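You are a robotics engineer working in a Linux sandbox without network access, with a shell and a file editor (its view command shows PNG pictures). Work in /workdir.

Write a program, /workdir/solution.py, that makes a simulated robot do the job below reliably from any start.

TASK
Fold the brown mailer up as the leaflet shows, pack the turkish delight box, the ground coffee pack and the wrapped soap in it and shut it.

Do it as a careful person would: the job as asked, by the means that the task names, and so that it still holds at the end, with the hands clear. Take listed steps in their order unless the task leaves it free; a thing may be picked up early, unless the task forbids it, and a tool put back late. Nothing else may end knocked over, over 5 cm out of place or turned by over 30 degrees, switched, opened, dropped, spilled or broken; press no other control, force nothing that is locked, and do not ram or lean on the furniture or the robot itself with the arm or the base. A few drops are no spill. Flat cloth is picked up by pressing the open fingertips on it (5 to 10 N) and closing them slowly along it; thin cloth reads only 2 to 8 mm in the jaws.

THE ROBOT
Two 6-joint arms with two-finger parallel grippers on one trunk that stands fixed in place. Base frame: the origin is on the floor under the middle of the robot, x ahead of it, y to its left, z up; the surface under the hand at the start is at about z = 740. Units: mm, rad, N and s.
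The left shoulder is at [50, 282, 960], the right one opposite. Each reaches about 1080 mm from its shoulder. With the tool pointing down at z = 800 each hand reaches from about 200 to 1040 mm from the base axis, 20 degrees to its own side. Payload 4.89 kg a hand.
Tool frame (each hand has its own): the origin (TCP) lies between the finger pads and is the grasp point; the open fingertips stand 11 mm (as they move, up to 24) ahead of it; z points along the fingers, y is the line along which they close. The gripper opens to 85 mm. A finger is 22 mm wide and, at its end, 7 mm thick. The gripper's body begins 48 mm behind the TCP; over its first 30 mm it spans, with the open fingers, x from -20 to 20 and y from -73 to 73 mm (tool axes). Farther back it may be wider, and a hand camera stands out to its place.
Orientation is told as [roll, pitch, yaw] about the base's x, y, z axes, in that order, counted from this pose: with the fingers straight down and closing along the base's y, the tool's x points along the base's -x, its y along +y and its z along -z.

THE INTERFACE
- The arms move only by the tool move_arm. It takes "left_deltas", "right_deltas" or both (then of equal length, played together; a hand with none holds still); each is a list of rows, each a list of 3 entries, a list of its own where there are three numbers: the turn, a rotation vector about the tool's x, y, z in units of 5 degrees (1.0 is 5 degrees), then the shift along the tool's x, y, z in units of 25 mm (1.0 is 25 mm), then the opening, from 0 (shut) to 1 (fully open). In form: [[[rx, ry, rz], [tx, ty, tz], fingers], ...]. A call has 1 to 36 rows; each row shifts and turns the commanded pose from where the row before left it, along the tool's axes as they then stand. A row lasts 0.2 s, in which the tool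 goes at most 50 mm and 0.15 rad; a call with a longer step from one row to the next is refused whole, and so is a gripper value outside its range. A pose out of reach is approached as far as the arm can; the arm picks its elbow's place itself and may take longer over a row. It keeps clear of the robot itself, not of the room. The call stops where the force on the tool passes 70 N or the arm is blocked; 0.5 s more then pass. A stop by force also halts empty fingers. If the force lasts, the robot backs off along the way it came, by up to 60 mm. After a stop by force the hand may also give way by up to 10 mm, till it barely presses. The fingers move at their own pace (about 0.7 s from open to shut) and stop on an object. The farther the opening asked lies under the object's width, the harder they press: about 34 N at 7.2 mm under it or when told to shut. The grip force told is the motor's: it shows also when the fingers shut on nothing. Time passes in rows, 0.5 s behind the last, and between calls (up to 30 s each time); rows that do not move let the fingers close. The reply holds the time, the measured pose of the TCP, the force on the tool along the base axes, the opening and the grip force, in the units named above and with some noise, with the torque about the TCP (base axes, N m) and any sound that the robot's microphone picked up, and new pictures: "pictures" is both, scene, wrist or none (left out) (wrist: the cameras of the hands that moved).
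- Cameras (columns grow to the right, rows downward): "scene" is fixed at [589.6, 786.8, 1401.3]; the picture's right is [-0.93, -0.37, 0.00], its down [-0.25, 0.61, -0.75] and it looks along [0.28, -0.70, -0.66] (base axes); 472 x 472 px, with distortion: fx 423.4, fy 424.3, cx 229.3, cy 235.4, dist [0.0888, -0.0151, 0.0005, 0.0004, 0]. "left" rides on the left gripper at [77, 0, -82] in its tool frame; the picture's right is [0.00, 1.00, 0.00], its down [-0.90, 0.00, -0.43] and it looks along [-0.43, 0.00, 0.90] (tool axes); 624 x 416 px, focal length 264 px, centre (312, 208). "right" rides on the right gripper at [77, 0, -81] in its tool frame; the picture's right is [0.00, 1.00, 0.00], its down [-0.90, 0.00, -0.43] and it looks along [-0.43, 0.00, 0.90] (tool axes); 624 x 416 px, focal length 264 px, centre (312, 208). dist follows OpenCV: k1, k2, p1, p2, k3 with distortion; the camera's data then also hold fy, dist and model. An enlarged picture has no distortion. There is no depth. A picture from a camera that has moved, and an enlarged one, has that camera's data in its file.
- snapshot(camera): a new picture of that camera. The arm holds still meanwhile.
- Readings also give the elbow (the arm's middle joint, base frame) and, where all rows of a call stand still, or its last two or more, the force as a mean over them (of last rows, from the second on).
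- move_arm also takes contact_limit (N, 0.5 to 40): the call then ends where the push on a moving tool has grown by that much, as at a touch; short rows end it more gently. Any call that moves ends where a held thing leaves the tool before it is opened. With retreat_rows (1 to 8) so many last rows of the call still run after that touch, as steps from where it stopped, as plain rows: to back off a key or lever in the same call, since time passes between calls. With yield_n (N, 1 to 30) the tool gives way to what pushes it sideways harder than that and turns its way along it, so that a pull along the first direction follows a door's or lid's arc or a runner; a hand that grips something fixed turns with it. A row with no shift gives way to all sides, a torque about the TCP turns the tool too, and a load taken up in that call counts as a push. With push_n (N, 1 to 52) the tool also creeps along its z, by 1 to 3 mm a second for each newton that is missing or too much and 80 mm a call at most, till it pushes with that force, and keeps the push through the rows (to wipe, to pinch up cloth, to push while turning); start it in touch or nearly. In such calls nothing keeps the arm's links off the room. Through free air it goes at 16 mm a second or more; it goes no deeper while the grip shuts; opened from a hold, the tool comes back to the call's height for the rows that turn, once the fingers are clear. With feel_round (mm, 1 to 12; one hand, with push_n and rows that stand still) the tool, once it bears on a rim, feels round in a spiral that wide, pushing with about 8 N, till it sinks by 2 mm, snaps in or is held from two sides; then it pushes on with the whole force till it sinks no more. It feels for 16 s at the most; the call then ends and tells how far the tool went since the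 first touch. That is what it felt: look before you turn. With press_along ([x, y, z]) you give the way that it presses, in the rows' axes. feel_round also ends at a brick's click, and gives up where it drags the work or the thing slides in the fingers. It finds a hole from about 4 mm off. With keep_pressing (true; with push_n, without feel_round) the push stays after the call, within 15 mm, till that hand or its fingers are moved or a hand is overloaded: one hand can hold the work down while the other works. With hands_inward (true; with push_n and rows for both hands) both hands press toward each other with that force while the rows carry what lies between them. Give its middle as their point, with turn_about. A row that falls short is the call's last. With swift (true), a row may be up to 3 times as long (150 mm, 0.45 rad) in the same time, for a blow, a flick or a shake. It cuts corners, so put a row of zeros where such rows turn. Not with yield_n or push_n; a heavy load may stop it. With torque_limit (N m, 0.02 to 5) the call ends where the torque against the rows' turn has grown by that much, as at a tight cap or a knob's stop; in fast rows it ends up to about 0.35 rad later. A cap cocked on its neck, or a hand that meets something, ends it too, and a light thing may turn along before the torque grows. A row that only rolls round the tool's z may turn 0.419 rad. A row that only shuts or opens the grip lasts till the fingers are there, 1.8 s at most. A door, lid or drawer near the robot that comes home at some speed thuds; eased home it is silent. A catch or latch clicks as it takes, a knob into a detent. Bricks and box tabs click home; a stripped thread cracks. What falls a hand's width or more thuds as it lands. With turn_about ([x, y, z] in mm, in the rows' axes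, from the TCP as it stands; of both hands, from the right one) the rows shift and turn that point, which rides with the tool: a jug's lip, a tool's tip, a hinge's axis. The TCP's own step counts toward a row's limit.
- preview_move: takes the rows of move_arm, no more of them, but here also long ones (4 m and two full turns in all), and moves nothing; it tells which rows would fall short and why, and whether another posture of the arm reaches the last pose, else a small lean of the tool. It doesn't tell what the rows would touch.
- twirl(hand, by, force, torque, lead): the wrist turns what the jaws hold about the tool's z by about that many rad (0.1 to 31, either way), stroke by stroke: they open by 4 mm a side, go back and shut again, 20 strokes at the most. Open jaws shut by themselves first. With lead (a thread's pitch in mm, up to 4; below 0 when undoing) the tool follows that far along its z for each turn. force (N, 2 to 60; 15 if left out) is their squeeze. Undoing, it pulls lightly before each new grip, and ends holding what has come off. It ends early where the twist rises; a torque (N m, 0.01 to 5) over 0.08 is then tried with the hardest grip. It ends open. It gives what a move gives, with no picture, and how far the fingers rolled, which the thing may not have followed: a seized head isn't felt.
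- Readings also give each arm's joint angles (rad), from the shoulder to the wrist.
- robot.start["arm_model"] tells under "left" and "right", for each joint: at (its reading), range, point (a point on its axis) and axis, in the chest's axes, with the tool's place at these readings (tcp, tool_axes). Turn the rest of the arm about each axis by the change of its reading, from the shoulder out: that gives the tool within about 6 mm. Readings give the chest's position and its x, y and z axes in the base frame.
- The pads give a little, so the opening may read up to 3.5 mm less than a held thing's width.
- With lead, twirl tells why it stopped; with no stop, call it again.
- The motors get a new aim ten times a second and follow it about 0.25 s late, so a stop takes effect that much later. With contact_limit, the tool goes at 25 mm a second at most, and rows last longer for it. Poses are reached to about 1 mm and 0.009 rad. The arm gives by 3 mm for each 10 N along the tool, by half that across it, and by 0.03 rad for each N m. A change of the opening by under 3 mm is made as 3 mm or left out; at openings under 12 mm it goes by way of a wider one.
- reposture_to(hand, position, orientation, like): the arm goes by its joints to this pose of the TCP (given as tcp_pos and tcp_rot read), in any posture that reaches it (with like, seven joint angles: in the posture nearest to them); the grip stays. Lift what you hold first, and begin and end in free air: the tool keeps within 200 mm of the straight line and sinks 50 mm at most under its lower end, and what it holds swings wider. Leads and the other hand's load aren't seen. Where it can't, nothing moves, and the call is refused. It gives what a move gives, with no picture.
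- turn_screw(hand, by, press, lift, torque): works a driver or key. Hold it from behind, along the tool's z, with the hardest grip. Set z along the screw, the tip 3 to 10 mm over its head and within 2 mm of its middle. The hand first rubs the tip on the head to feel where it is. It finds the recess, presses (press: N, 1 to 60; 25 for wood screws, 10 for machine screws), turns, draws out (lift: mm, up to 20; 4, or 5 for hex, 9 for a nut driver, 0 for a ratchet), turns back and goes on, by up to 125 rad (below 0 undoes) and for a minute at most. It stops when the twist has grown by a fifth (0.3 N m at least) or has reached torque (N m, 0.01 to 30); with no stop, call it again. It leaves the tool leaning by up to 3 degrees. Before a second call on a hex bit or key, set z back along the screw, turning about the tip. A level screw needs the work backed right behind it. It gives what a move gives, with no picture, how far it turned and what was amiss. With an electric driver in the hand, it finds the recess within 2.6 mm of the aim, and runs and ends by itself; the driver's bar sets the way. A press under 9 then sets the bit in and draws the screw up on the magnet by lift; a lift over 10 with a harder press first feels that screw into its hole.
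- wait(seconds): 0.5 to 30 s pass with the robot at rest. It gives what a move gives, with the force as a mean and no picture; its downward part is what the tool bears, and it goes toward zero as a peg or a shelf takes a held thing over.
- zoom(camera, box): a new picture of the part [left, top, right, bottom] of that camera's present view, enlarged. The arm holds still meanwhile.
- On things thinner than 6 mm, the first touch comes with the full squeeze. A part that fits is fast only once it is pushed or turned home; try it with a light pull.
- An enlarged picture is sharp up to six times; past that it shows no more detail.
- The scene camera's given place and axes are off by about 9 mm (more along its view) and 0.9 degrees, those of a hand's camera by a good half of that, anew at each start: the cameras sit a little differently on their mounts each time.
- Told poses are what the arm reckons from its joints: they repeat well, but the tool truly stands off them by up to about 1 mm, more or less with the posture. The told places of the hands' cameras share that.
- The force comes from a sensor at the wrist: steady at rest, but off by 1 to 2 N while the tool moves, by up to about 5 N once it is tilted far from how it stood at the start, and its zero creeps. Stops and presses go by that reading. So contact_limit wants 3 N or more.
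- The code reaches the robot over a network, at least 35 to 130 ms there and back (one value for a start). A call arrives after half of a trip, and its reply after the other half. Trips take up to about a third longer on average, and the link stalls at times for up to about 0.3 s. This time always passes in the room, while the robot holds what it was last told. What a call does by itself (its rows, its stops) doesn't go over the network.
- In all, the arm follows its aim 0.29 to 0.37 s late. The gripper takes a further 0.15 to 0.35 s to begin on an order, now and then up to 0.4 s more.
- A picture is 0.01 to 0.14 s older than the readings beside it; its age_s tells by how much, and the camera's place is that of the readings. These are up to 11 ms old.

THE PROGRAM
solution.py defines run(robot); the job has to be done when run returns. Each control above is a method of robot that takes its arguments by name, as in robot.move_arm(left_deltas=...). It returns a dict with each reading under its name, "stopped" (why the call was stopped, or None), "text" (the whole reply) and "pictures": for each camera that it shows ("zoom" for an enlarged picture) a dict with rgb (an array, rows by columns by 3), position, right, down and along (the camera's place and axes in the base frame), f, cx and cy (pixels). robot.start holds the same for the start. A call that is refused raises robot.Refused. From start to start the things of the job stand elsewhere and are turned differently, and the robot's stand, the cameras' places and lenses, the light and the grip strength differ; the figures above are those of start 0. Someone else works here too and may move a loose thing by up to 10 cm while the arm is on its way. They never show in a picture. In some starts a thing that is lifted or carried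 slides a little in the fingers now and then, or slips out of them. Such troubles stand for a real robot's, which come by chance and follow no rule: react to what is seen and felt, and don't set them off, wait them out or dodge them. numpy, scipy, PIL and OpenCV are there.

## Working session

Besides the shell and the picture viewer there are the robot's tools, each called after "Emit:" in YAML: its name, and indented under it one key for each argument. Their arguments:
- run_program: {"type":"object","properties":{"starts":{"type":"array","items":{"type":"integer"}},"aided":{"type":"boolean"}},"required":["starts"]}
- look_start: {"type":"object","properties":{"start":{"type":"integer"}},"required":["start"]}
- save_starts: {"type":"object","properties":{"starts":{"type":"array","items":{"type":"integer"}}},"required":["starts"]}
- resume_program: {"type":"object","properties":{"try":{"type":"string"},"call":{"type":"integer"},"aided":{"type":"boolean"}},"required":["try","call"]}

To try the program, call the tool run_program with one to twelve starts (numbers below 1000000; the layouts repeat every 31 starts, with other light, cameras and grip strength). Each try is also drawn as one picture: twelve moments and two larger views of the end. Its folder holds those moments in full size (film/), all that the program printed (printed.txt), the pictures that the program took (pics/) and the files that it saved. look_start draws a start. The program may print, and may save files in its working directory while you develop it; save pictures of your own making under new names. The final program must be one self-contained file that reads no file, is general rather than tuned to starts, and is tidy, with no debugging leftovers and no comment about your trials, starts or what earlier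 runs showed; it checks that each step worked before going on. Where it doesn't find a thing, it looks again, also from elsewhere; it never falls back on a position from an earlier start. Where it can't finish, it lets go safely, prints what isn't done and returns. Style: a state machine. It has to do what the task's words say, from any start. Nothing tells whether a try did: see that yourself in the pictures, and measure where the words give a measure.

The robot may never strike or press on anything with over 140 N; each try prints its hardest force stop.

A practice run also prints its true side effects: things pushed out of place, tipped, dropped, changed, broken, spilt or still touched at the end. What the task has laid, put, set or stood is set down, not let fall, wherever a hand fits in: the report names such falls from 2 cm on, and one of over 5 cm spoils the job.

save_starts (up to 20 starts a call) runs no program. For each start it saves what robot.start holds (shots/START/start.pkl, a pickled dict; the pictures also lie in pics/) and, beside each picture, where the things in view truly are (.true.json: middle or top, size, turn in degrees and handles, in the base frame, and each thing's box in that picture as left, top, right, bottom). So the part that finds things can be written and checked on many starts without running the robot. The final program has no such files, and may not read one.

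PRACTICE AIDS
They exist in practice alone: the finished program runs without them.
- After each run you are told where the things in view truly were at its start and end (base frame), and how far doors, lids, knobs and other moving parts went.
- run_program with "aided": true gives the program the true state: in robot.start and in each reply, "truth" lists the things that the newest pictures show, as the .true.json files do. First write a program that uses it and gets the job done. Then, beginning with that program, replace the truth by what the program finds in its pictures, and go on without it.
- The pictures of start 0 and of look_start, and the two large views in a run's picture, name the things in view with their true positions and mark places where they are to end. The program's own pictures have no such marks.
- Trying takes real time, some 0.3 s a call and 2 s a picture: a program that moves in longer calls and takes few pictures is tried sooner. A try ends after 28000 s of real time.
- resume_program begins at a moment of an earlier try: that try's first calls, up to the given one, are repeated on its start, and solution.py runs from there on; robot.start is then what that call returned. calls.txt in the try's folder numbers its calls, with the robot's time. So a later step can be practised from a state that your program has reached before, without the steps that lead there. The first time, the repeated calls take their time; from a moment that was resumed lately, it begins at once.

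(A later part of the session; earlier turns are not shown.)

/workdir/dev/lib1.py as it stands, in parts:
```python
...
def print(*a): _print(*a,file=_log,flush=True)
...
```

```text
truly, parts that move: brown mailer front wall turns from 90 (shut) to 0 (open) degrees: 0 at the start, -0.2 to 161.8 on the way, 89.1 at the end; brown mailer right front ear turns from 90 (shut) to 0 (open) degrees: -0 at the start, -74.4 to 164.6 on the way, 89.5 at the end; brown mailer left front ear turns from 90 (shut) to 0 (open) degrees: -0 at the start, -74.4 to 164.6 on the way, 89.5 at the end; brown mailer right outer wall turns from 90 (shut) to 0 (open) degrees: 0 at the start, 0 to 90.4 on the way, 89.6 at the end; brown mailer left outer wall turns from 90 (shut) to 0 (open) degrees: 0 at the start, -0.4 to 90.4 on the way, 89.6 at the end; brown mailer right wall top turns from 90 (shut) to 0 (open) degrees: 0 at the start, 0 to 99.2 on the way, 85.5 at the end; brown mailer left wall top turns from 90 (shut) to 0 (open) degrees: 0 at the start, -0.8 to 99.2 on the way, 89 at the end; brown mailer right inner wall turns from 90 (shut) to 0 (open) degrees: 0 at the start, 0 to 109.6 on the way, 93.9 at the end
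The mailer is folded, packed and shut.

start 46: the program ran to its end; ended at 518 s after 237 calls; force stops 0; side effects: none; picture: runs/036_start46/film.png
truly, at the start (base frame, mm): brown mailer middle [751.0, 225.0, 741.0], turned -54.0 degrees; turkish delight box middle [710.0, -120.0, 755.0], turned -90.0 degrees; brown mailer inside top [754.0, 228.0, 743.0], turned -54.0 degrees; ground coffee pack middle [775.0, -215.0, 754.0], turned -90.0 degrees; wrapped soap middle [835.0, -115.0, 754.0], turned -90.0 degrees; brown mailer left wall top middle [655.0, 359.0, 741.0], turned to 0.0 degrees (shut 90.0, open 0.0); brown mailer left inner wall middle [635.0, 387.0, 741.0], turned to 0.0 degrees (shut 90.0, open 0.0); brown mailer left outer wall middle [675.0, 331.0, 741.0], turned to 0.0 degrees (shut 90.0, open 0.0); brown mailer left back ear middle [754.0, 378.0, 741.0], turned to 0.0 degrees (shut 90.0, open 0.0); brown mailer left front ear middle [605.0, 271.0, 741.0], turned to -0.0 degrees (shut 90.0, open 0.0); brown mailer left lid wing middle [837.0, 423.0, 741.0], turned to 0.0 degrees (shut 90.0, open 0.0); cream goods tray middle [770.0, -165.0, 747.0], turned -90.0 degrees; brown mailer back wall middle [827.0, 280.0, 741.0], turned to -0.0 degrees (shut 90.0, open 0.0); brown mailer lid middle [901.0, 333.0, 741.0], turned to -0.0 degrees (shut 90.0, open 0.0); brown mailer front wall middle [676.0, 171.0, 741.0], turned to 0.0 degrees (shut 90.0, open 0.0); brown mailer tuck flap middle [972.0, 384.0, 741.0], turned to -0.0 degrees (shut 90.0, open 0.0)
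truly, at the end (base frame, mm): brown mailer right wall top middle [688.0, 54.0, 805.0], turned to 88.0 degrees (shut 90.0, open 0.0); brown mailer left wall top middle [688.0, 245.0, 805.0], turned to 88.0 degrees (shut 90.0, open 0.0); brown mailer right outer wall middle [688.0, 51.0, 773.0], turned to 89.6 degrees (shut 90.0, open 0.0); brown mailer right lid wing middle [688.0, 62.0, 780.0], turned to 89.0 degrees (shut 90.0, open 0.0); brown mailer left outer wall middle [688.0, 248.0, 773.0], turned to 89.6 degrees (shut 90.0, open 0.0); brown mailer right inner wall middle [688.0, 58.0, 774.0], turned to 91.4 degrees (shut 90.0, open 0.0); brown mailer left lid wing middle [687.0, 237.0, 780.0], turned to 89.0 degrees (shut 90.0, open 0.0); brown mailer left inner wall middle [688.0, 241.0, 774.0], turned to 91.3 degrees (shut 90.0, open 0.0); brown mailer lid middle [688.0, 149.0, 803.0], turned to 90.2 degrees (shut 90.0, open 0.0); cream goods tray middle [770.0, -165.0, 747.0], turned -90.0 degrees; brown mailer tuck flap middle [629.0, 149.0, 773.0], turned to 89.4 degrees (shut 90.0, open 0.0); brown mailer front wall middle [626.0, 149.0, 773.0], turned to 89.1 degrees (shut 90.0, open 0.0); brown mailer back wall middle [749.0, 150.0, 773.0], turned to 91.2 degrees (shut 90.0, open 0.0)
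truly, parts that move: brown mailer left wall top turns from 90 (shut) to 0 (open) degrees: 0 at the start, -0.7 to 99.1 on the way, 88 at the end; brown mailer left inner wall turns from 90 (shut) to 0 (open) degrees: 0 at the start, 0 to 109.6 on the way, 91.3 at the end; brown mailer left outer wall turns from 90 (shut) to 0 (open) degrees: 0 at the start, 0 to 90.4 on the way, 89.6 at the end; brown mailer left back ear turns from 90 (shut) to 0 (open) degrees: 0 at the start, -77.2 to 159.8 on the way, 89.6 at the end; brown mailer left front ear turns from 90 (shut) to 0 (open) degrees: -0 at the start, -75.6 to 161.2 on the way, 89.5 at the end; brown mailer left lid wing turns from 90 (shut) to 0 (open) degrees: 0 at the start, -4.4 to 95.9 on the way, 89 at the end; brown mailer back wall turns from 90 (shut) to 0 (open) degrees: -0 at the start, -0 to 162.3 on the way, 91.2 at the end; brown mailer lid turns from 90 (shut) to 0 (open) degrees: -0 at the start, -2.7 to 90.2 on the way, 90.2 at the end
Trouble in packing the goods: the ground coffee pack is no longer where it was
The mailer is folded, packed and shut.

start 47: the program ran to its end; ended at 477 s after 226 calls; force stops 0; side effects: none; picture: runs/036_start47/film.png
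truly, at the start (base frame, mm): brown mailer middle [772.0, 211.0, 741.0], turned -98.0 degrees; turkish delight box middle [710.0, -120.0, 755.0], turned -90.0 degrees; brown mailer inside top [776.0, 211.0, 743.0], turned -98.0 degrees; ground coffee pack middle [775.0, -215.0, 754.0], turned -90.0 degrees; wrapped soap middle [835.0, -115.0, 754.0], turned -90.0 degrees; brown mailer left front ear middle [698.0, 345.0, 741.0], turned to -0.0 degrees (shut 90.0, open 0.0); brown mailer left outer wall middle [790.0, 340.0, 741.0], turned to 0.0 degrees (shut 90.0, open 0.0); brown mailer left wall top middle [794.0, 375.0, 741.0], turned to 0.0 degrees (shut 90.0, open 0.0); brown mailer front wall middle [680.0, 224.0, 741.0], turned to 0.0 degrees (shut 90.0, open 0.0); brown mailer left inner wall middle [799.0, 409.0, 741.0], turned to 0.0 degrees (shut 90.0, open 0.0); brown mailer left back ear middle [879.0, 320.0, 741.0], turned to 0.0 degrees (shut 90.0, open 0.0); cream goods tray middle [770.0, -165.0, 747.0], turned -90.0 degrees; brown mailer back wall middle [864.0, 199.0, 741.0], turned to -0.0 degrees (shut 90.0, open 0.0); brown mailer right front ear middle [664.0, 103.0, 741.0], turned to -0.0 degrees (shut 90.0, open 0.0); brown mailer right outer wall middle [754.0, 83.0, 741.0], turned to 0.0 degrees (shut 90.0, open 0.0); brown mailer right inner wall middle [744.0, 14.0, 741.0], turned to 0.0 degrees (shut 90.0, open 0.0)
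truly, at the end (base frame, mm): brown mailer right wall top middle [692.0, 58.0, 804.0], turned to 92.6 degrees (shut 90.0, open 0.0); brown mailer left wall top middle [688.0, 249.0, 804.0], turned to 92.5 degrees (shut 90.0, open 0.0); brown mailer right outer wall middle [692.0, 55.0, 773.0], turned to 89.6 degrees (shut 90.0, open 0.0); brown mailer left outer wall middle [687.0, 252.0, 773.0], turned to 89.6 degrees (shut 90.0, open 0.0); brown mailer right lid wing middle [692.0, 66.0, 779.0], turned to 89.0 degrees (shut 90.0, open 0.0); brown mailer left lid wing middle [688.0, 241.0, 779.0], turned to 89.0 degrees (shut 90.0, open 0.0); brown mailer right inner wall middle [692.0, 62.0, 773.0], turned to 86.8 degrees (shut 90.0, open 0.0); brown mailer left inner wall middle [688.0, 245.0, 773.0], turned to 86.8 degrees (shut 90.0, open 0.0); brown mailer lid middle [690.0, 154.0, 803.0], turned to 90.3 degrees (shut 90.0, open 0.0); cream goods tray middle [770.0, -165.0, 747.0], turned -90.0 degrees; brown mailer tuck flap middle [631.0, 152.0, 773.0], turned to 89.3 degrees (shut 90.0, open 0.0); brown mailer front wall middle [628.0, 152.0, 773.0], turned to 89.2 degrees (shut 90.0, open 0.0); brown mailer back wall middle [751.0, 155.0, 773.0], turned to 91.2 degrees (shut 90.0, open 0.0)
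truly, parts that move: brown mailer left front ear turns from 90 (shut) to 0 (open) degrees: -0 at the start, -74.7 to 164.6 on the way, 89.5 at the end; brown mailer left outer wall turns from 90 (shut) to 0 (open) degrees: 0 at the start, -1 to 90.4 on the way, 89.6 at the end; brown mailer left wall top turns from 90 (shut) to 0 (open) degrees: 0 at the start, -0.8 to 99.5 on the way, 92.5 at the end; brown mailer front wall turns from 90 (shut) to 0 (open) degrees: 0 at the start, -0.3 to 161.9 on the way, 89.2 at the end; brown mailer left inner wall turns from 90 (shut) to 0 (open) degrees: 0 at the start, 0 to 109.8 on the way, 86.8 at the end; brown mailer left back ear turns from 90 (shut) to 0 (open) degrees: 0 at the start, -76.2 to 157 on the way, 89.6 at the end; brown mailer back wall turns from 90 (shut) to 0 (open) degrees: -0 at the start, -0 to 162.1 on the way, 91.2 at the end; brown mailer right front ear turns from 90 (shut) to 0 (open) degrees: -0 at the start, -74.7 to 162.1 on the way, 89.5 at the end
The mailer is folded, packed and shut.

start 48: the program ran to its end; ended at 480 s after 225 calls; force stops 0; side effects: none; picture: runs/036_start48/film.png
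truly, at the start (base frame, mm): brown mailer middle [756.0, 217.0, 741.0], turned -75.0 degrees; turkish delight box middle [710.0, -120.0, 755.0], turned -90.0 degrees; brown mailer inside top [760.0, 218.0, 743.0], turned -75.0 degrees; ground coffee pack middle [775.0, -215.0, 754.0], turned -90.0 degrees; wrapped soap middle [835.0, -115.0, 754.0], turned -90.0 degrees; brown mailer left front ear middle [636.0, 313.0, 741.0], turned to -0.0 degrees (shut 90.0, open 0.0); brown mailer left wall top middle [714.0, 377.0, 741.0], turned to 0.0 degrees (shut 90.0, open 0.0); brown mailer left inner wall middle [706.0, 410.0, 741.0], turned to 0.0 degrees (shut 90.0, open 0.0); brown mailer left outer wall middle [723.0, 343.0, 741.0], turned to 0.0 degrees (shut 90.0, open 0.0); brown mailer left back ear middle [814.0, 359.0, 741.0], turned to 0.0 degrees (shut 90.0, open 0.0); brown mailer front wall middle [666.0, 194.0, 741.0], turned to 0.0 degrees (shut 90.0, open 0.0); brown mailer back wall middle [846.0, 241.0, 741.0], turned to -0.0 degrees (shut 90.0, open 0.0); brown mailer left lid wing middle [908.0, 371.0, 741.0], turned to 0.0 degrees (shut 90.0, open 0.0); cream goods tray middle [770.0, -165.0, 747.0], turned -90.0 degrees; brown mailer right front ear middle [698.0, 76.0, 741.0], turned to -0.0 degrees (shut 90.0, open 0.0); brown mailer lid middle [934.0, 264.0, 741.0], turned to -0.0 degrees (shut 90.0, open 0.0)
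truly, at the end (base frame, mm): brown mailer right wall top middle [689.0, 57.0, 804.0], turned to 92.2 degrees (shut 90.0, open 0.0); brown mailer left wall top middle [696.0, 247.0, 804.0], turned to 93.1 degrees (shut 90.0, open 0.0); brown mailer right outer wall middle [689.0, 54.0, 773.0], turned to 89.6 degrees (shut 90.0, open 0.0); brown mailer left outer wall middle [696.0, 251.0, 773.0], turned to 89.6 degrees (shut 90.0, open 0.0); brown mailer right lid wing middle [690.0, 65.0, 779.0], turned to 89.0 degrees (shut 90.0, open 0.0); brown mailer left lid wing middle [695.0, 240.0, 779.0], turned to 89.0 degrees (shut 90.0, open 0.0); brown mailer right inner wall middle [689.0, 61.0, 773.0], turned to 87.1 degrees (shut 90.0, open 0.0); brown mailer left inner wall middle [695.0, 244.0, 773.0], turned to 86.2 degrees (shut 90.0, open 0.0); brown mailer lid middle [693.0, 152.0, 802.0], turned to 90.7 degrees (shut 90.0, open 0.0); cream goods tray middle [770.0, -165.0, 747.0], turned -90.0 degrees; brown mailer front wall middle [630.0, 154.0, 773.0], turned to 89.2 degrees (shut 90.0, open 0.0); brown mailer tuck flap middle [633.0, 154.0, 772.0], turned to 88.9 degrees (shut 90.0, open 0.0); brown mailer back wall middle [753.0, 150.0, 773.0], turned to 91.2 degrees (shut 90.0, open 0.0)
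truly, parts that move: brown mailer left front ear turns from 90 (shut) to 0 (open) degrees: -0 at the start, -76 to 162.8 on the way, 89.5 at the end; brown mailer left wall top turns from 90 (shut) to 0 (open) degrees: 0 at the start, -0.8 to 98.5 on the way, 93.1 at the end; brown mailer left inner wall turns from 90 (shut) to 0 (open) degrees: 0 at the start, 0 to 110.1 on the way, 86.2 at the end; brown mailer left outer wall turns from 90 (shut) to 0 (open) degrees: 0 at the start, -0.9 to 90 on the way, 89.6 at the end; brown mailer left back ear turns from 90 (shut) to 0 (open) degrees: 0 at the start, -77.1 to 156.4 on the way, 89.6 at the end; brown mailer front wall turns from 90 (shut) to 0 (open) degrees: 0 at the start, -0.1 to 162.2 on the way, 89.2 at the end; brown mailer back wall turns from 90 (shut) to 0 (open) degrees: -0 at the start, -0 to 162.3 on the way, 91.2 at the end; brown mailer left lid wing turns from 90 (shut) to 0 (open) degrees: 0 at the start, -1.5 to 96.7 on the way, 89 at the end
The mailer is folded, packed and shut.

start 49: the program ran to its end; ended at 466 s after 224 calls; force stops 0; side effects: none; picture: runs/036_start49/film.png
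truly, at the start (base frame, mm): brown mailer middle [749.0, 243.0, 741.0], turned -114.0 degrees; turkish delight box middle [710.0, -120.0, 755.0], turned -90.0 degrees; brown mailer inside top [753.0, 242.0, 743.0], turned -114.0 degrees; ground coffee pack middle [775.0, -215.0, 754.0], turned -90.0 degrees; wrapped soap middle [835.0, -115.0, 754.0], turned -90.0 degrees; brown mailer front wall middle [664.0, 281.0, 741.0], turned to 0.0 degrees (shut 90.0, open 0.0); brown mailer right front ear middle [615.0, 169.0, 741.0], turned to -0.0 degrees (shut 90.0, open 0.0); brown mailer left front ear middle [715.0, 392.0, 741.0], turned to -0.0 degrees (shut 90.0, open 0.0); cream goods tray middle [770.0, -165.0, 747.0], turned -90.0 degrees; brown mailer right outer wall middle [696.0, 125.0, 741.0], turned to 0.0 degrees (shut 90.0, open 0.0); brown mailer left outer wall middle [802.0, 362.0, 741.0], turned to 0.0 degrees (shut 90.0, open 0.0); brown mailer right wall top middle [682.0, 93.0, 741.0], turned to 0.0 degrees (shut 90.0, open 0.0); brown mailer left wall top middle [816.0, 394.0, 741.0], turned to 0.0 degrees (shut 90.0, open 0.0); brown mailer right inner wall middle [668.0, 61.0, 741.0], turned to 0.0 degrees (shut 90.0, open 0.0); brown mailer left inner wall middle [830.0, 425.0, 741.0], turned to 0.0 degrees (shut 90.0, open 0.0); brown mailer back wall middle [834.0, 205.0, 741.0], turned to -0.0 degrees (shut 90.0, open 0.0)
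truly, at the end (base frame, mm): brown mailer right wall top middle [691.0, 56.0, 805.0], turned to 82.2 degrees (shut 90.0, open 0.0); brown mailer left wall top middle [694.0, 246.0, 804.0], turned to 93.1 degrees (shut 90.0, open 0.0); brown mailer right outer wall middle [691.0, 53.0, 773.0], turned to 89.6 degrees (shut 90.0, open 0.0); brown mailer left outer wall middle [694.0, 250.0, 773.0], turned to 89.6 degrees (shut 90.0, open 0.0); brown mailer right lid wing middle [691.0, 64.0, 780.0], turned to 89.0 degrees (shut 90.0, open 0.0); brown mailer left lid wing middle [693.0, 239.0, 780.0], turned to 89.0 degrees (shut 90.0, open 0.0); brown mailer right inner wall middle [691.0, 60.0, 774.0], turned to 97.1 degrees (shut 90.0, open 0.0); brown mailer left inner wall middle [694.0, 243.0, 773.0], turned to 86.2 degrees (shut 90.0, open 0.0); brown mailer lid middle [693.0, 151.0, 803.0], turned to 90.0 degrees (shut 90.0, open 0.0); brown mailer tuck flap middle [633.0, 152.0, 774.0], turned to 89.6 degrees (shut 90.0, open 0.0); brown mailer front wall middle [630.0, 152.0, 773.0], turned to 89.2 degrees (shut 90.0, open 0.0); cream goods tray middle [770.0, -165.0, 747.0], turned -90.0 degrees; brown mailer back wall middle [753.0, 150.0, 773.0], turned to 91.2 degrees (shut 90.0, open 0.0)
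truly, parts that move: brown mailer front wall turns from 90 (shut) to 0 (open) degrees: 0 at the start, -0.3 to 162 on the way, 89.2 at the end; brown mailer right front ear turns from 90 (shut) to 0 (open) degrees: -0 at the start, -74.9 to 162.4 on the way, 89.5 at the end; brown mailer left front ear turns from 90 (shut) to 0 (open) degrees: -0 at the start, -74.9 to 166.7 on the way, 89.5 at the end; brown mailer right outer wall turns from 90 (shut) to 0 (open) degrees: 0 at the start, 0 to 90.4 on the way, 89.6 at the end; brown mailer left outer wall turns from 90 (shut) to 0 (open) degrees: 0 at the start, -0.3 to 90.4 on the way, 89.6 at the end; brown mailer right wall top turns from 90 (shut) to 0 (open) degrees: 0 at the start, 0 to 98.7 on the way, 82.2 at the end; brown mailer left wall top turns from 90 (shut) to 0 (open) degrees: 0 at the start, -0.8 to 99.3 on the way, 93.1 at the end; brown mailer right inner wall turns from 90 (shut) to 0 (open) degrees: 0 at the start, 0 to 110.9 on the way, 97.1 at the end
The mailer is folded, packed and shut.

start 50: the program ran to its end; ended at 507 s after 237 calls; force stops 0; side effects: none; picture: runs/036_start50/film.png
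truly, at the start (base frame, mm): brown mailer middle [734.0, 331.0, 741.0], turned -60.0 degrees; turkish delight box middle [661.0, -53.0, 755.0], turned -93.0 degrees; brown mailer inside top [737.0, 333.0, 743.0], turned -60.0 degrees; ground coffee pack middle [720.0, -151.0, 754.0], turned -93.0 degrees; wrapped soap middle [786.0, -55.0, 754.0], turned -93.0 degrees; cream goods tray middle [718.0, -101.0, 747.0], turned -93.0 degrees; brown mailer front wall middle [654.0, 285.0, 741.0], turned to 0.0 degrees (shut 90.0, open 0.0); brown mailer left front ear middle [593.0, 391.0, 741.0], turned to -0.0 degrees (shut 90.0, open 0.0); brown mailer left outer wall middle [669.0, 444.0, 741.0], turned to 0.0 degrees (shut 90.0, open 0.0); brown mailer left wall top middle [651.0, 474.0, 741.0], turned to 0.0 degrees (shut 90.0, open 0.0); brown mailer right front ear middle [716.0, 179.0, 741.0], turned to -0.0 degrees (shut 90.0, open 0.0); brown mailer left inner wall middle [634.0, 504.0, 741.0], turned to 0.0 degrees (shut 90.0, open 0.0); brown mailer right outer wall middle [799.0, 219.0, 741.0], turned to 0.0 degrees (shut 90.0, open 0.0); brown mailer left back ear middle [752.0, 483.0, 741.0], turned to 0.0 degrees (shut 90.0, open 0.0); brown mailer back wall middle [815.0, 378.0, 741.0], turned to -0.0 degrees (shut 90.0, open 0.0); brown mailer right inner wall middle [833.0, 159.0, 741.0], turned to 0.0 degrees (shut 90.0, open 0.0)
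truly, at the end (base frame, mm): brown mailer middle [690.0, 210.0, 741.0], turned -90.0 degrees; brown mailer right wall top middle [690.0, 115.0, 804.0], turned to 92.5 degrees (shut 90.0, open 0.0); brown mailer left wall top middle [690.0, 305.0, 804.0], turned to 93.1 degrees (shut 90.0, open 0.0); brown mailer right outer wall middle [690.0, 111.0, 773.0], turned to 89.6 degrees (shut 90.0, open 0.0); brown mailer left outer wall middle [690.0, 308.0, 773.0], turned to 89.6 degrees (shut 90.0, open 0.0); brown mailer right lid wing middle [690.0, 122.0, 780.0], turned to 89.0 degrees (shut 90.0, open 0.0); brown mailer left lid wing middle [689.0, 297.0, 780.0], turned to 89.0 degrees (shut 90.0, open 0.0); brown mailer right inner wall middle [690.0, 118.0, 773.0], turned to 86.8 degrees (shut 90.0, open 0.0); brown mailer left inner wall middle [690.0, 301.0, 773.0], turned to 86.2 degrees (shut 90.0, open 0.0); cream goods tray middle [718.0, -101.0, 747.0], turned -93.0 degrees; brown mailer lid middle [690.0, 210.0, 804.0], turned to 89.4 degrees (shut 90.0, open 0.0); brown mailer tuck flap middle [631.0, 210.0, 775.0], turned to 90.2 degrees (shut 90.0, open 0.0); brown mailer front wall middle [628.0, 210.0, 773.0], turned to 89.1 degrees (shut 90.0, open 0.0); brown mailer back wall middle [751.0, 210.0, 773.0], turned to 91.2 degrees (shut 90.0, open 0.0)
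truly, parts that move: brown mailer front wall turns from 90 (shut) to 0 (open) degrees: 0 at the start, -1.3 to 161.9 on the way, 89.1 at the end; brown mailer left front ear turns from 90 (shut) to 0 (open) degrees: -0 at the start, -74.6 to 163.2 on the way, 89.5 at the end; brown mailer left outer wall turns from 90 (shut) to 0 (open) degrees: 0 at the start, -1.1 to 90.4 on the way, 89.6 at the end; brown mailer left wall top turns from 90 (shut) to 0 (open) degrees: 0 at the start, -0.8 to 99.4 on the way, 93.1 at the end; brown mailer right front ear turns from 90 (shut) to 0 (open) degrees: -0 at the start, -74.6 to 160.2 on the way, 89.5 at the end; brown mailer left inner wall turns from 90 (shut) to 0 (open) degrees: 0 at the start, 0 to 110.5 on the way, 86.2 at the end; brown mailer right outer wall turns from 90 (shut) to 0 (open) degrees: 0 at the start, 0 to 89.9 on the way, 89.6 at the end; brown mailer left back ear turns from 90 (shut) to 0 (open) degrees: 0 at the start, -75.9 to 159.4 on the way, 89.6 at the end
The mailer is folded, packed and shut.

start 51: the program ran to its end; ended at 528 s after 249 calls; force stops 0; side effects: none; picture: runs/036_start51/film.png
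truly, at the start (base frame, mm): brown mailer middle [757.0, 173.0, 741.0], turned -76.0 degrees; turkish delight box middle [718.0, -198.0, 755.0], turned -82.0 degrees; brown mailer inside top [761.0, 174.0, 743.0], turned -76.0 degrees; ground coffee pack middle [796.0, -283.0, 754.0], turned -82.0 degrees; wrapped soap middle [842.0, -176.0, 754.0], turned -82.0 degrees; brown mailer left front ear middle [638.0, 269.0, 741.0], turned to -0.0 degrees (shut 90.0, open 0.0); brown mailer left wall top middle [716.0, 333.0, 741.0], turned to 0.0 degrees (shut 90.0, open 0.0); brown mailer left inner wall middle [707.0, 366.0, 741.0], turned to 0.0 degrees (shut 90.0, open 0.0); brown mailer left outer wall middle [725.0, 299.0, 741.0], turned to 0.0 degrees (shut 90.0, open 0.0); cream goods tray middle [784.0, -234.0, 747.0], turned -82.0 degrees; brown mailer front wall middle [667.0, 150.0, 741.0], turned to 0.0 degrees (shut 90.0, open 0.0); brown mailer left back ear middle [815.0, 314.0, 741.0], turned to 0.0 degrees (shut 90.0, open 0.0); brown mailer back wall middle [847.0, 196.0, 741.0], turned to -0.0 degrees (shut 90.0, open 0.0); brown mailer right front ear middle [698.0, 32.0, 741.0], turned to -0.0 degrees (shut 90.0, open 0.0); brown mailer right inner wall middle [806.0, -20.0, 741.0], turned to 0.0 degrees (shut 90.0, open 0.0); brown mailer left lid wing middle [909.0, 326.0, 741.0], turned to 0.0 degrees (shut 90.0, open 0.0)
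truly, at the end (base frame, mm): brown mailer middle [693.0, 151.0, 741.0], turned -90.0 degrees; brown mailer right wall top middle [693.0, 56.0, 805.0], turned to 90.4 degrees (shut 90.0, open 0.0); brown mailer left wall top middle [693.0, 247.0, 804.0], turned to 92.9 degrees (shut 90.0, open 0.0); brown mailer right outer wall middle [694.0, 53.0, 773.0], turned to 89.6 degrees (shut 90.0, open 0.0); brown mailer left outer wall middle [693.0, 250.0, 773.0], turned to 89.6 degrees (shut 90.0, open 0.0); brown mailer right lid wing middle [694.0, 64.0, 779.0], turned to 89.0 degrees (shut 90.0, open 0.0); brown mailer left lid wing middle [693.0, 239.0, 779.0], turned to 89.0 degrees (shut 90.0, open 0.0); brown mailer right inner wall middle [693.0, 60.0, 773.0], turned to 89.0 degrees (shut 90.0, open 0.0); brown mailer left inner wall middle [693.0, 243.0, 773.0], turned to 86.4 degrees (shut 90.0, open 0.0); brown mailer lid middle [693.0, 151.0, 802.0], turned to 91.0 degrees (shut 90.0, open 0.0); brown mailer front wall middle [631.0, 151.0, 773.0], turned to 89.2 degrees (shut 90.0, open 0.0); brown mailer tuck flap middle [634.0, 151.0, 772.0], turned to 88.6 degrees (shut 90.0, open 0.0); brown mailer back wall middle [754.0, 152.0, 773.0], turned to 91.2 degrees (shut 90.0, open 0.0); cream goods tray middle [784.0, -234.0, 747.0], turned -82.0 degrees
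truly, parts that move: brown mailer left front ear turns from 90 (shut) to 0 (open) degrees: -0 at the start, -69.1 to 163.1 on the way, 89.5 at the end; brown mailer left wall top turns from 90 (shut) to 0 (open) degrees: 0 at the start, -0.7 to 99.4 on the way, 92.9 at the end; brown mailer left inner wall turns from 90 (shut) to 0 (open) degrees: 0 at the start, 0 to 110 on the way, 86.4 at the end; brown mailer left outer wall turns from 90 (shut) to 0 (open) degrees: 0 at the start, -0.2 to 90.4 on the way, 89.6 at the end; brown mailer front wall turns from 90 (shut) to 0 (open) degrees: 0 at the start, -0.7 to 160.4 on the way, 89.2 at the end; brown mailer left back ear turns from 90 (shut) to 0 (open) degrees: 0 at the start, -76.4 to 155.4 on the way, 89.6 at the end; brown mailer back wall turns from 90 (shut) to 0 (open) degrees: -0 at the start, -0 to 162.1 on the way, 91.2 at the end; brown mailer right front ear turns from 90 (shut) to 0 (open) degrees: -0 at the start, -69.1 to 164.3 on the way, 89.5 at the end
Trouble in packing the goods: the turkish delight box is no longer where it was
The mailer is folded, packed and shut.

start 52: the program ran to its end; ended at 573 s after 268 calls; force stops 0; side effects: none; picture: runs/036_start52/film.png
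truly, at the start (base frame, mm): brown mailer middle [744.0, 212.0, 741.0], turned -109.0 degrees; turkish delight box middle [710.0, -170.0, 755.0], turned -90.0 degrees; brown mailer inside top [748.0, 211.0, 743.0], turned -109.0 degrees; ground coffee pack middle [775.0, -265.0, 754.0], turned -90.0 degrees; wrapped soap middle [835.0, -165.0, 754.0], turned -90.0 degrees; cream goods tray middle [770.0, -215.0, 747.0], turned -90.0 degrees; brown mailer front wall middle [657.0, 243.0, 741.0], turned to 0.0 degrees (shut 90.0, open 0.0); brown mailer right front ear middle [617.0, 127.0, 741.0], turned to -0.0 degrees (shut 90.0, open 0.0); brown mailer left front ear middle [698.0, 358.0, 741.0], turned to -0.0 degrees (shut 90.0, open 0.0); brown mailer right inner wall middle [679.0, 24.0, 741.0], turned to 0.0 degrees (shut 90.0, open 0.0); brown mailer right outer wall middle [702.0, 90.0, 741.0], turned to 0.0 degrees (shut 90.0, open 0.0); brown mailer right wall top middle [690.0, 57.0, 741.0], turned to 0.0 degrees (shut 90.0, open 0.0); brown mailer left outer wall middle [787.0, 335.0, 741.0], turned to 0.0 degrees (shut 90.0, open 0.0); brown mailer left wall top middle [799.0, 368.0, 741.0], turned to 0.0 degrees (shut 90.0, open 0.0); brown mailer back wall middle [832.0, 182.0, 741.0], turned to -0.0 degrees (shut 90.0, open 0.0); brown mailer right back ear middle [791.0, 67.0, 741.0], turned to 0.0 degrees (shut 90.0, open 0.0)
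truly, at the end (base frame, mm): brown mailer right wall top middle [691.0, 56.0, 805.0], turned to 85.4 degrees (shut 90.0, open 0.0); brown mailer left wall top middle [691.0, 246.0, 804.0], turned to 93.0 degrees (shut 90.0, open 0.0); brown mailer right outer wall middle [691.0, 52.0, 773.0], turned to 89.6 degrees (shut 90.0, open 0.0); brown mailer right lid wing middle [691.0, 63.0, 779.0], turned to 89.0 degrees (shut 90.0, open 0.0); brown mailer left outer wall middle [691.0, 249.0, 773.0], turned to 89.6 degrees (shut 90.0, open 0.0); brown mailer right inner wall middle [691.0, 59.0, 774.0], turned to 93.9 degrees (shut 90.0, open 0.0); brown mailer left lid wing middle [691.0, 238.0, 779.0], turned to 89.0 degrees (shut 90.0, open 0.0); brown mailer left inner wall middle [691.0, 242.0, 773.0], turned to 86.4 degrees (shut 90.0, open 0.0); brown mailer lid middle [691.0, 151.0, 802.0], turned to 91.0 degrees (shut 90.0, open 0.0); brown mailer front wall middle [629.0, 151.0, 773.0], turned to 89.2 degrees (shut 90.0, open 0.0); brown mailer tuck flap middle [632.0, 151.0, 772.0], turned to 88.6 degrees (shut 90.0, open 0.0); cream goods tray middle [770.0, -215.0, 747.0], turned -90.0 degrees; brown mailer back wall middle [751.0, 151.0, 773.0], turned to 91.2 degrees (shut 90.0, open 0.0)
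truly, parts that move: brown mailer front wall turns from 90 (shut) to 0 (open) degrees: 0 at the start, -0.4 to 162.1 on the way, 89.2 at the end; brown mailer right front ear turns from 90 (shut) to 0 (open) degrees: -0 at the start, -75.5 to 166.2 on the way, 89.5 at the end; brown mailer left front ear turns from 90 (shut) to 0 (open) degrees: -0 at the start, -75.5 to 163.2 on the way, 89.5 at the end; brown mailer right inner wall turns from 90 (shut) to 0 (open) degrees: 0 at the start, 0 to 110.3 on the way, 93.9 at the end; brown mailer right outer wall turns from 90 (shut) to 0 (open) degrees: 0 at the start, -0.2 to 90.4 on the way, 89.6 at the end; brown mailer right wall top turns from 90 (shut) to 0 (open) degrees: 0 at the start, 0 to 99.1 on the way, 85.4 at the end; brown mailer left outer wall turns from 90 (shut) to 0 (open) degrees: 0 at the start, -0.3 to 90 on the way, 89.6 at the end; brown mailer left wall top turns from 90 (shut) to 0 (open) degrees: 0 at the start, -0.8 to 98.5 on the way, 93 at the end
Trouble in packing the goods: the turkish delight box is no longer where it was
The mailer is folded, packed and shut.
```

```bash
cd /workdir; for s in 43 44 45 46 47 48 49 50 51 52; do echo "--- $s $(grep -E 'TEXT' runs/036_start$s/log.txt | grep -v -E 'click|held thing left|changed by as much' | sed 's/  */ /g' | cut -c1-150 | head -4) $(grep -E "SEE" runs/036_start$s/log.txt | awk '{for(i=1;i<=NF;i++) if($i=="score") print $(i+1)}' | sort -n | uniq | head -3 | tr '\n' ' ') $(grep SEE runs/036_start$s/log.txt | tail -1 | cut -d' ' -f7-)"; done
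```

```text
--- 43  0.099 0.128 0.133  score 0.174 0.6s LID=92 TF=89
--- 44  0.099 0.118 0.133  score 0.157 0.7s LID=92 TF=93
--- 45  0.102 0.119 0.130  score 0.159 0.6s LID=90 TF=91
--- 46  0.083 0.118 0.129  score 0.154 0.7s LID=92 TF=91
--- 47  0.116 0.139 0.146  score 0.166 0.5s LID=92 TF=89
--- 48  0.111 0.120 0.123  score 0.154 0.7s LID=91 TF=91
--- 49  0.123 0.126 0.147  score 0.176 0.8s LID=93 TF=90
--- 50  0.071 0.099 0.103  score 0.146 0.9s LID=92 TF=95
--- 51  0.107 0.125 0.136  score 0.173 0.8s LID=92 TF=92
--- 52  0.088 0.109 0.118  score 0.152 0.6s LID=90 TF=90
```

```bash
cd /workdir; awk '/== pack/{p=1} /== crease/{p=0} p' runs/036_start52/log.txt | grep -E "GOOD|TROUBLE|==|slide|set_down|TRAY" | sed 's/  */ /g' | cut -c1-120
```

```text
== pack at call 142 t327
#143 t329 slide r:[-60.3 -43.7 27.6] e[-0.1 0.4 -0.2] F[-3.2 -1.9 8.5] w2.8
 TRAY (769.4,-215.2,-89.6) None
 GOOD #148 turkish delight box (709.0,-170.3,90.0) score 0.229
 GOOD #148 ground coffee pack (775.8,-264.7,-0.2) score 0.219
 GOOD #148 wrapped soap (833.7,-165.3,-0.1) score 0.250
 GOOD #150 turkish delight box (689.8,-259.5,92.2) score 0.057
TROUBLE Trouble('the turkish delight box is no longer where it was')
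== pack at call 152 t351
 GOOD #154 turkish delight box None score 0.000
 GOOD #156 turkish delight box None score 0.000
 TRAY (770.0,-214.9,-89.6) None
 GOOD #158 turkish delight box (689.9,-257.8,91.9) score 0.246
 GOOD #158 ground coffee pack (776.3,-264.5,0.1) score 0.232
 GOOD #158 wrapped soap (832.6,-164.6,0.5) score 0.231
 GOOD #160 turkish delight box (689.2,-258.5,92.1) score 0.210
 GOOD #163 turkish delight box (688.9,-258.9,92.3) score 0.166
#165 t370 slide_off_rim r:[ 26.2 -392.4 18.7] e[ 0.8 -0.5 0.2] F[-1.1 -0.6 0.5] w52.1
 TRAY (769.6,-215.1,-89.7) None
 GOOD #169 turkish delight box (721.2,-242.0,-88.6) score 0.217
 GOOD #169 ground coffee pack (781.7,-265.0,-3.0) score 0.233
 GOOD #169 wrapped soap (832.6,-164.8,0.5) score 0.233
 GOOD #171 ground coffee pack (780.8,-264.8,-3.2) score 0.217
 GOOD #174 ground coffee pack (778.0,-263.6,-2.9) score 0.132
#177 t391 set_down r:[ 125.7 -415.8 46.6] e[ 0.8 0.2 -0.4] F[-0.9 -0.5 -0.8] w70.0
#178 t394 set_down r:[ 125.9 -415.5 8.6] e[ 1. 0.5 -0.4] F[-0.3 -0.2 -0.1] w70.0
 TRAY (770.1,-214.5,-89.6) None
 GOOD #182 turkish delight box (720.6,-241.5,-88.6) score 0.238
 GOOD #182 ground coffee pack (821.0,-263.5,-3.2) score 0.240
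 GOOD #182 wrapped soap (833.2,-164.1,0.8) score 0.229
 GOOD #184 turkish delight box (720.4,-242.6,-88.5) score 0.217
 GOOD #187 turkish delight box (720.6,-242.5,91.7) score 0.159
 GOOD #197 turkish delight box (694.2,197.8,-0.1) score 0.170
== pack at call 197 t0
 TRAY (769.8,-215.0,-89.6) None
 GOOD #201 ground coffee pack (820.5,-264.2,-3.4) score 0.242
 GOOD #201 wrapped soap (833.8,-165.1,-0.0) score 0.242
 GOOD #203 ground coffee pack (819.8,-264.1,-3.4) score 0.215
 GOOD #206 ground coffee pack (818.1,-263.4,-3.7) score 0.151
 GOOD #216 ground coffee pack (717.0,121.7,-0.0) score 0.176
== pack at call 216 t0
 TRAY (769.6,-215.1,-89.7) None
 GOOD #219 wrapped soap (833.3,-164.9,1.1) score 0.223
 GOOD #221 wrapped soap (834.1,-164.9,0.1) score 0.230
 GOOD #224 wrapped soap (833.6,-164.6,-0.0) score 0.133
 GOOD #234 wrapped soap (667.9,122.6,1.1) score 0.163
```

```bash
cd /workdir; ls pics | head; find runs -name "*zoom*.png" | head -20; grep SEE runs/036_start50/log.txt | sort -k6 -n | head -4;  grep SEE runs/036_start46/log.txt | sort -k6 -n | head -2
```

```text
runs/003_start0/pics/014_zoom.png
runs/003_start0/pics/006_zoom.png
runs/003_start0/pics/013_zoom.png
runs/003_start0/pics/003_zoom.png
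runs/014_start0/pics/092_zoom.png
runs/007_start0/pics/052_zoom.png
runs/007_start0/pics/045_zoom.png
runs/007_start0/pics/027_zoom.png
runs/007_start0/pics/010_zoom.png
runs/007_start0/pics/017_zoom.png
runs/007_start0/pics/034_zoom.png
runs/004_start0/pics/004_zoom.png
runs/004_start0/pics/008_zoom.png
runs/004_start0/pics/005_zoom.png
runs/004_start0/pics/007_zoom.png
runs/004_start0/pics/040_zoom.png
runs/004_start0/pics/009_zoom.png
runs/004_start0/pics/037_zoom.png
runs/004_start0/pics/035_zoom.png
runs/004_start0/pics/006_zoom.png
  SEE #83 left (652.4,278.0,3.5) score 0.071 0.2s
  SEE #83 left (652.4,278.0,3.5) score 0.071 2.6s
  SEE #134 left (641.9,276.3,0.9) score 0.099 0.2s
  SEE #134 left (641.9,276.3,0.9) score 0.099 1.3s
  SEE #71 left (647.9,236.1,1.4) score 0.083 0.4s
  SEE #71 left (647.9,236.1,1.4) score 0.083 2.9s
```

```bash
cd /workdir; find runs -name "*zoom*.png" | grep -E "00[123]_" | head; python3 - <<'E'
import cv2,glob,numpy as np
F=sorted(glob.glob('/workdir/runs/00[1-3]_*/pics/*zoom.png'))
ims=[cv2.resize(cv2.imread(f),(420,320)) for f in F[:6]]
print(F[:6],[cv2.imread(f).shape for f in F[:6]])
ims+= [ims[0]*0]*(-len(ims)%3)
cv2.imwrite('/workdir/m.png',np.vstack([np.hstack(ims[i:i+3]) for i in range(0,len(ims),3)]))
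E
```

```text
runs/003_start0/pics/014_zoom.png
runs/003_start0/pics/006_zoom.png
runs/003_start0/pics/013_zoom.png
runs/003_start0/pics/003_zoom.png
runs/004_start0/pics/003_zoom.png
runs/004_start0/pics/002_zoom.png
['/workdir/runs/003_start0/pics/003_zoom.png', '/workdir/runs/003_start0/pics/006_zoom.png', '/workdir/runs/003_start0/pics/013_zoom.png', '/workdir/runs/003_start0/pics/014_zoom.png'] [(416, 624, 3), (416, 624, 3), (472, 472, 3), (472, 472, 3)]
```

View /workdir/m.png

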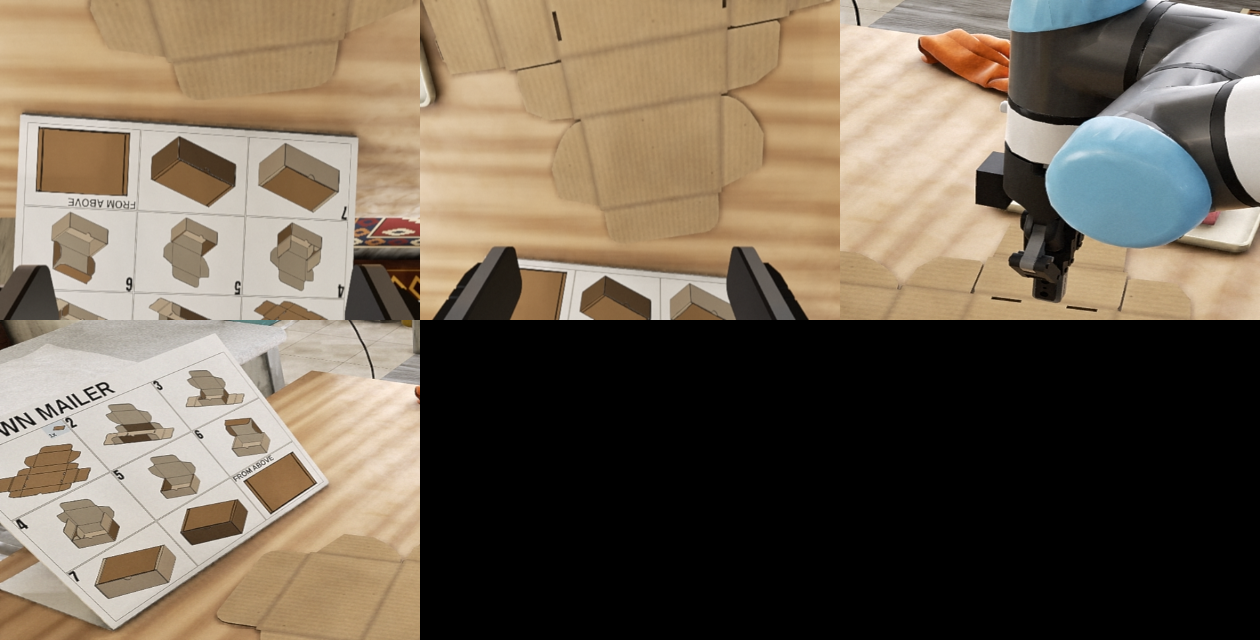

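```bash
cd /workdir; python3 - <<'E'
import cv2,glob,numpy as np
F=sorted(glob.glob('/workdir/runs/004_start0/pics/00*zoom.png'))
print(F)
ims=[cv2.resize(cv2.rotate(cv2.imread(f),cv2.ROTATE_180),(420,280)) for f in F[:9]]
ims+= [ims[0]*0]*(-len(ims)%3)
cv2.imwrite('/workdir/m.png',np.vstack([np.hstack(ims[i:i+3]) for i in range(0,len(ims),3)]))
E
```

```text
['/workdir/runs/004_start0/pics/002_zoom.png', '/workdir/runs/004_start0/pics/003_zoom.png', '/workdir/runs/004_start0/pics/004_zoom.png', '/workdir/runs/004_start0/pics/005_zoom.png', '/workdir/runs/004_start0/pics/006_zoom.png', '/workdir/runs/004_start0/pics/007_zoom.png', '/workdir/runs/004_start0/pics/008_zoom.png', '/workdir/runs/004_start0/pics/009_zoom.png']
```

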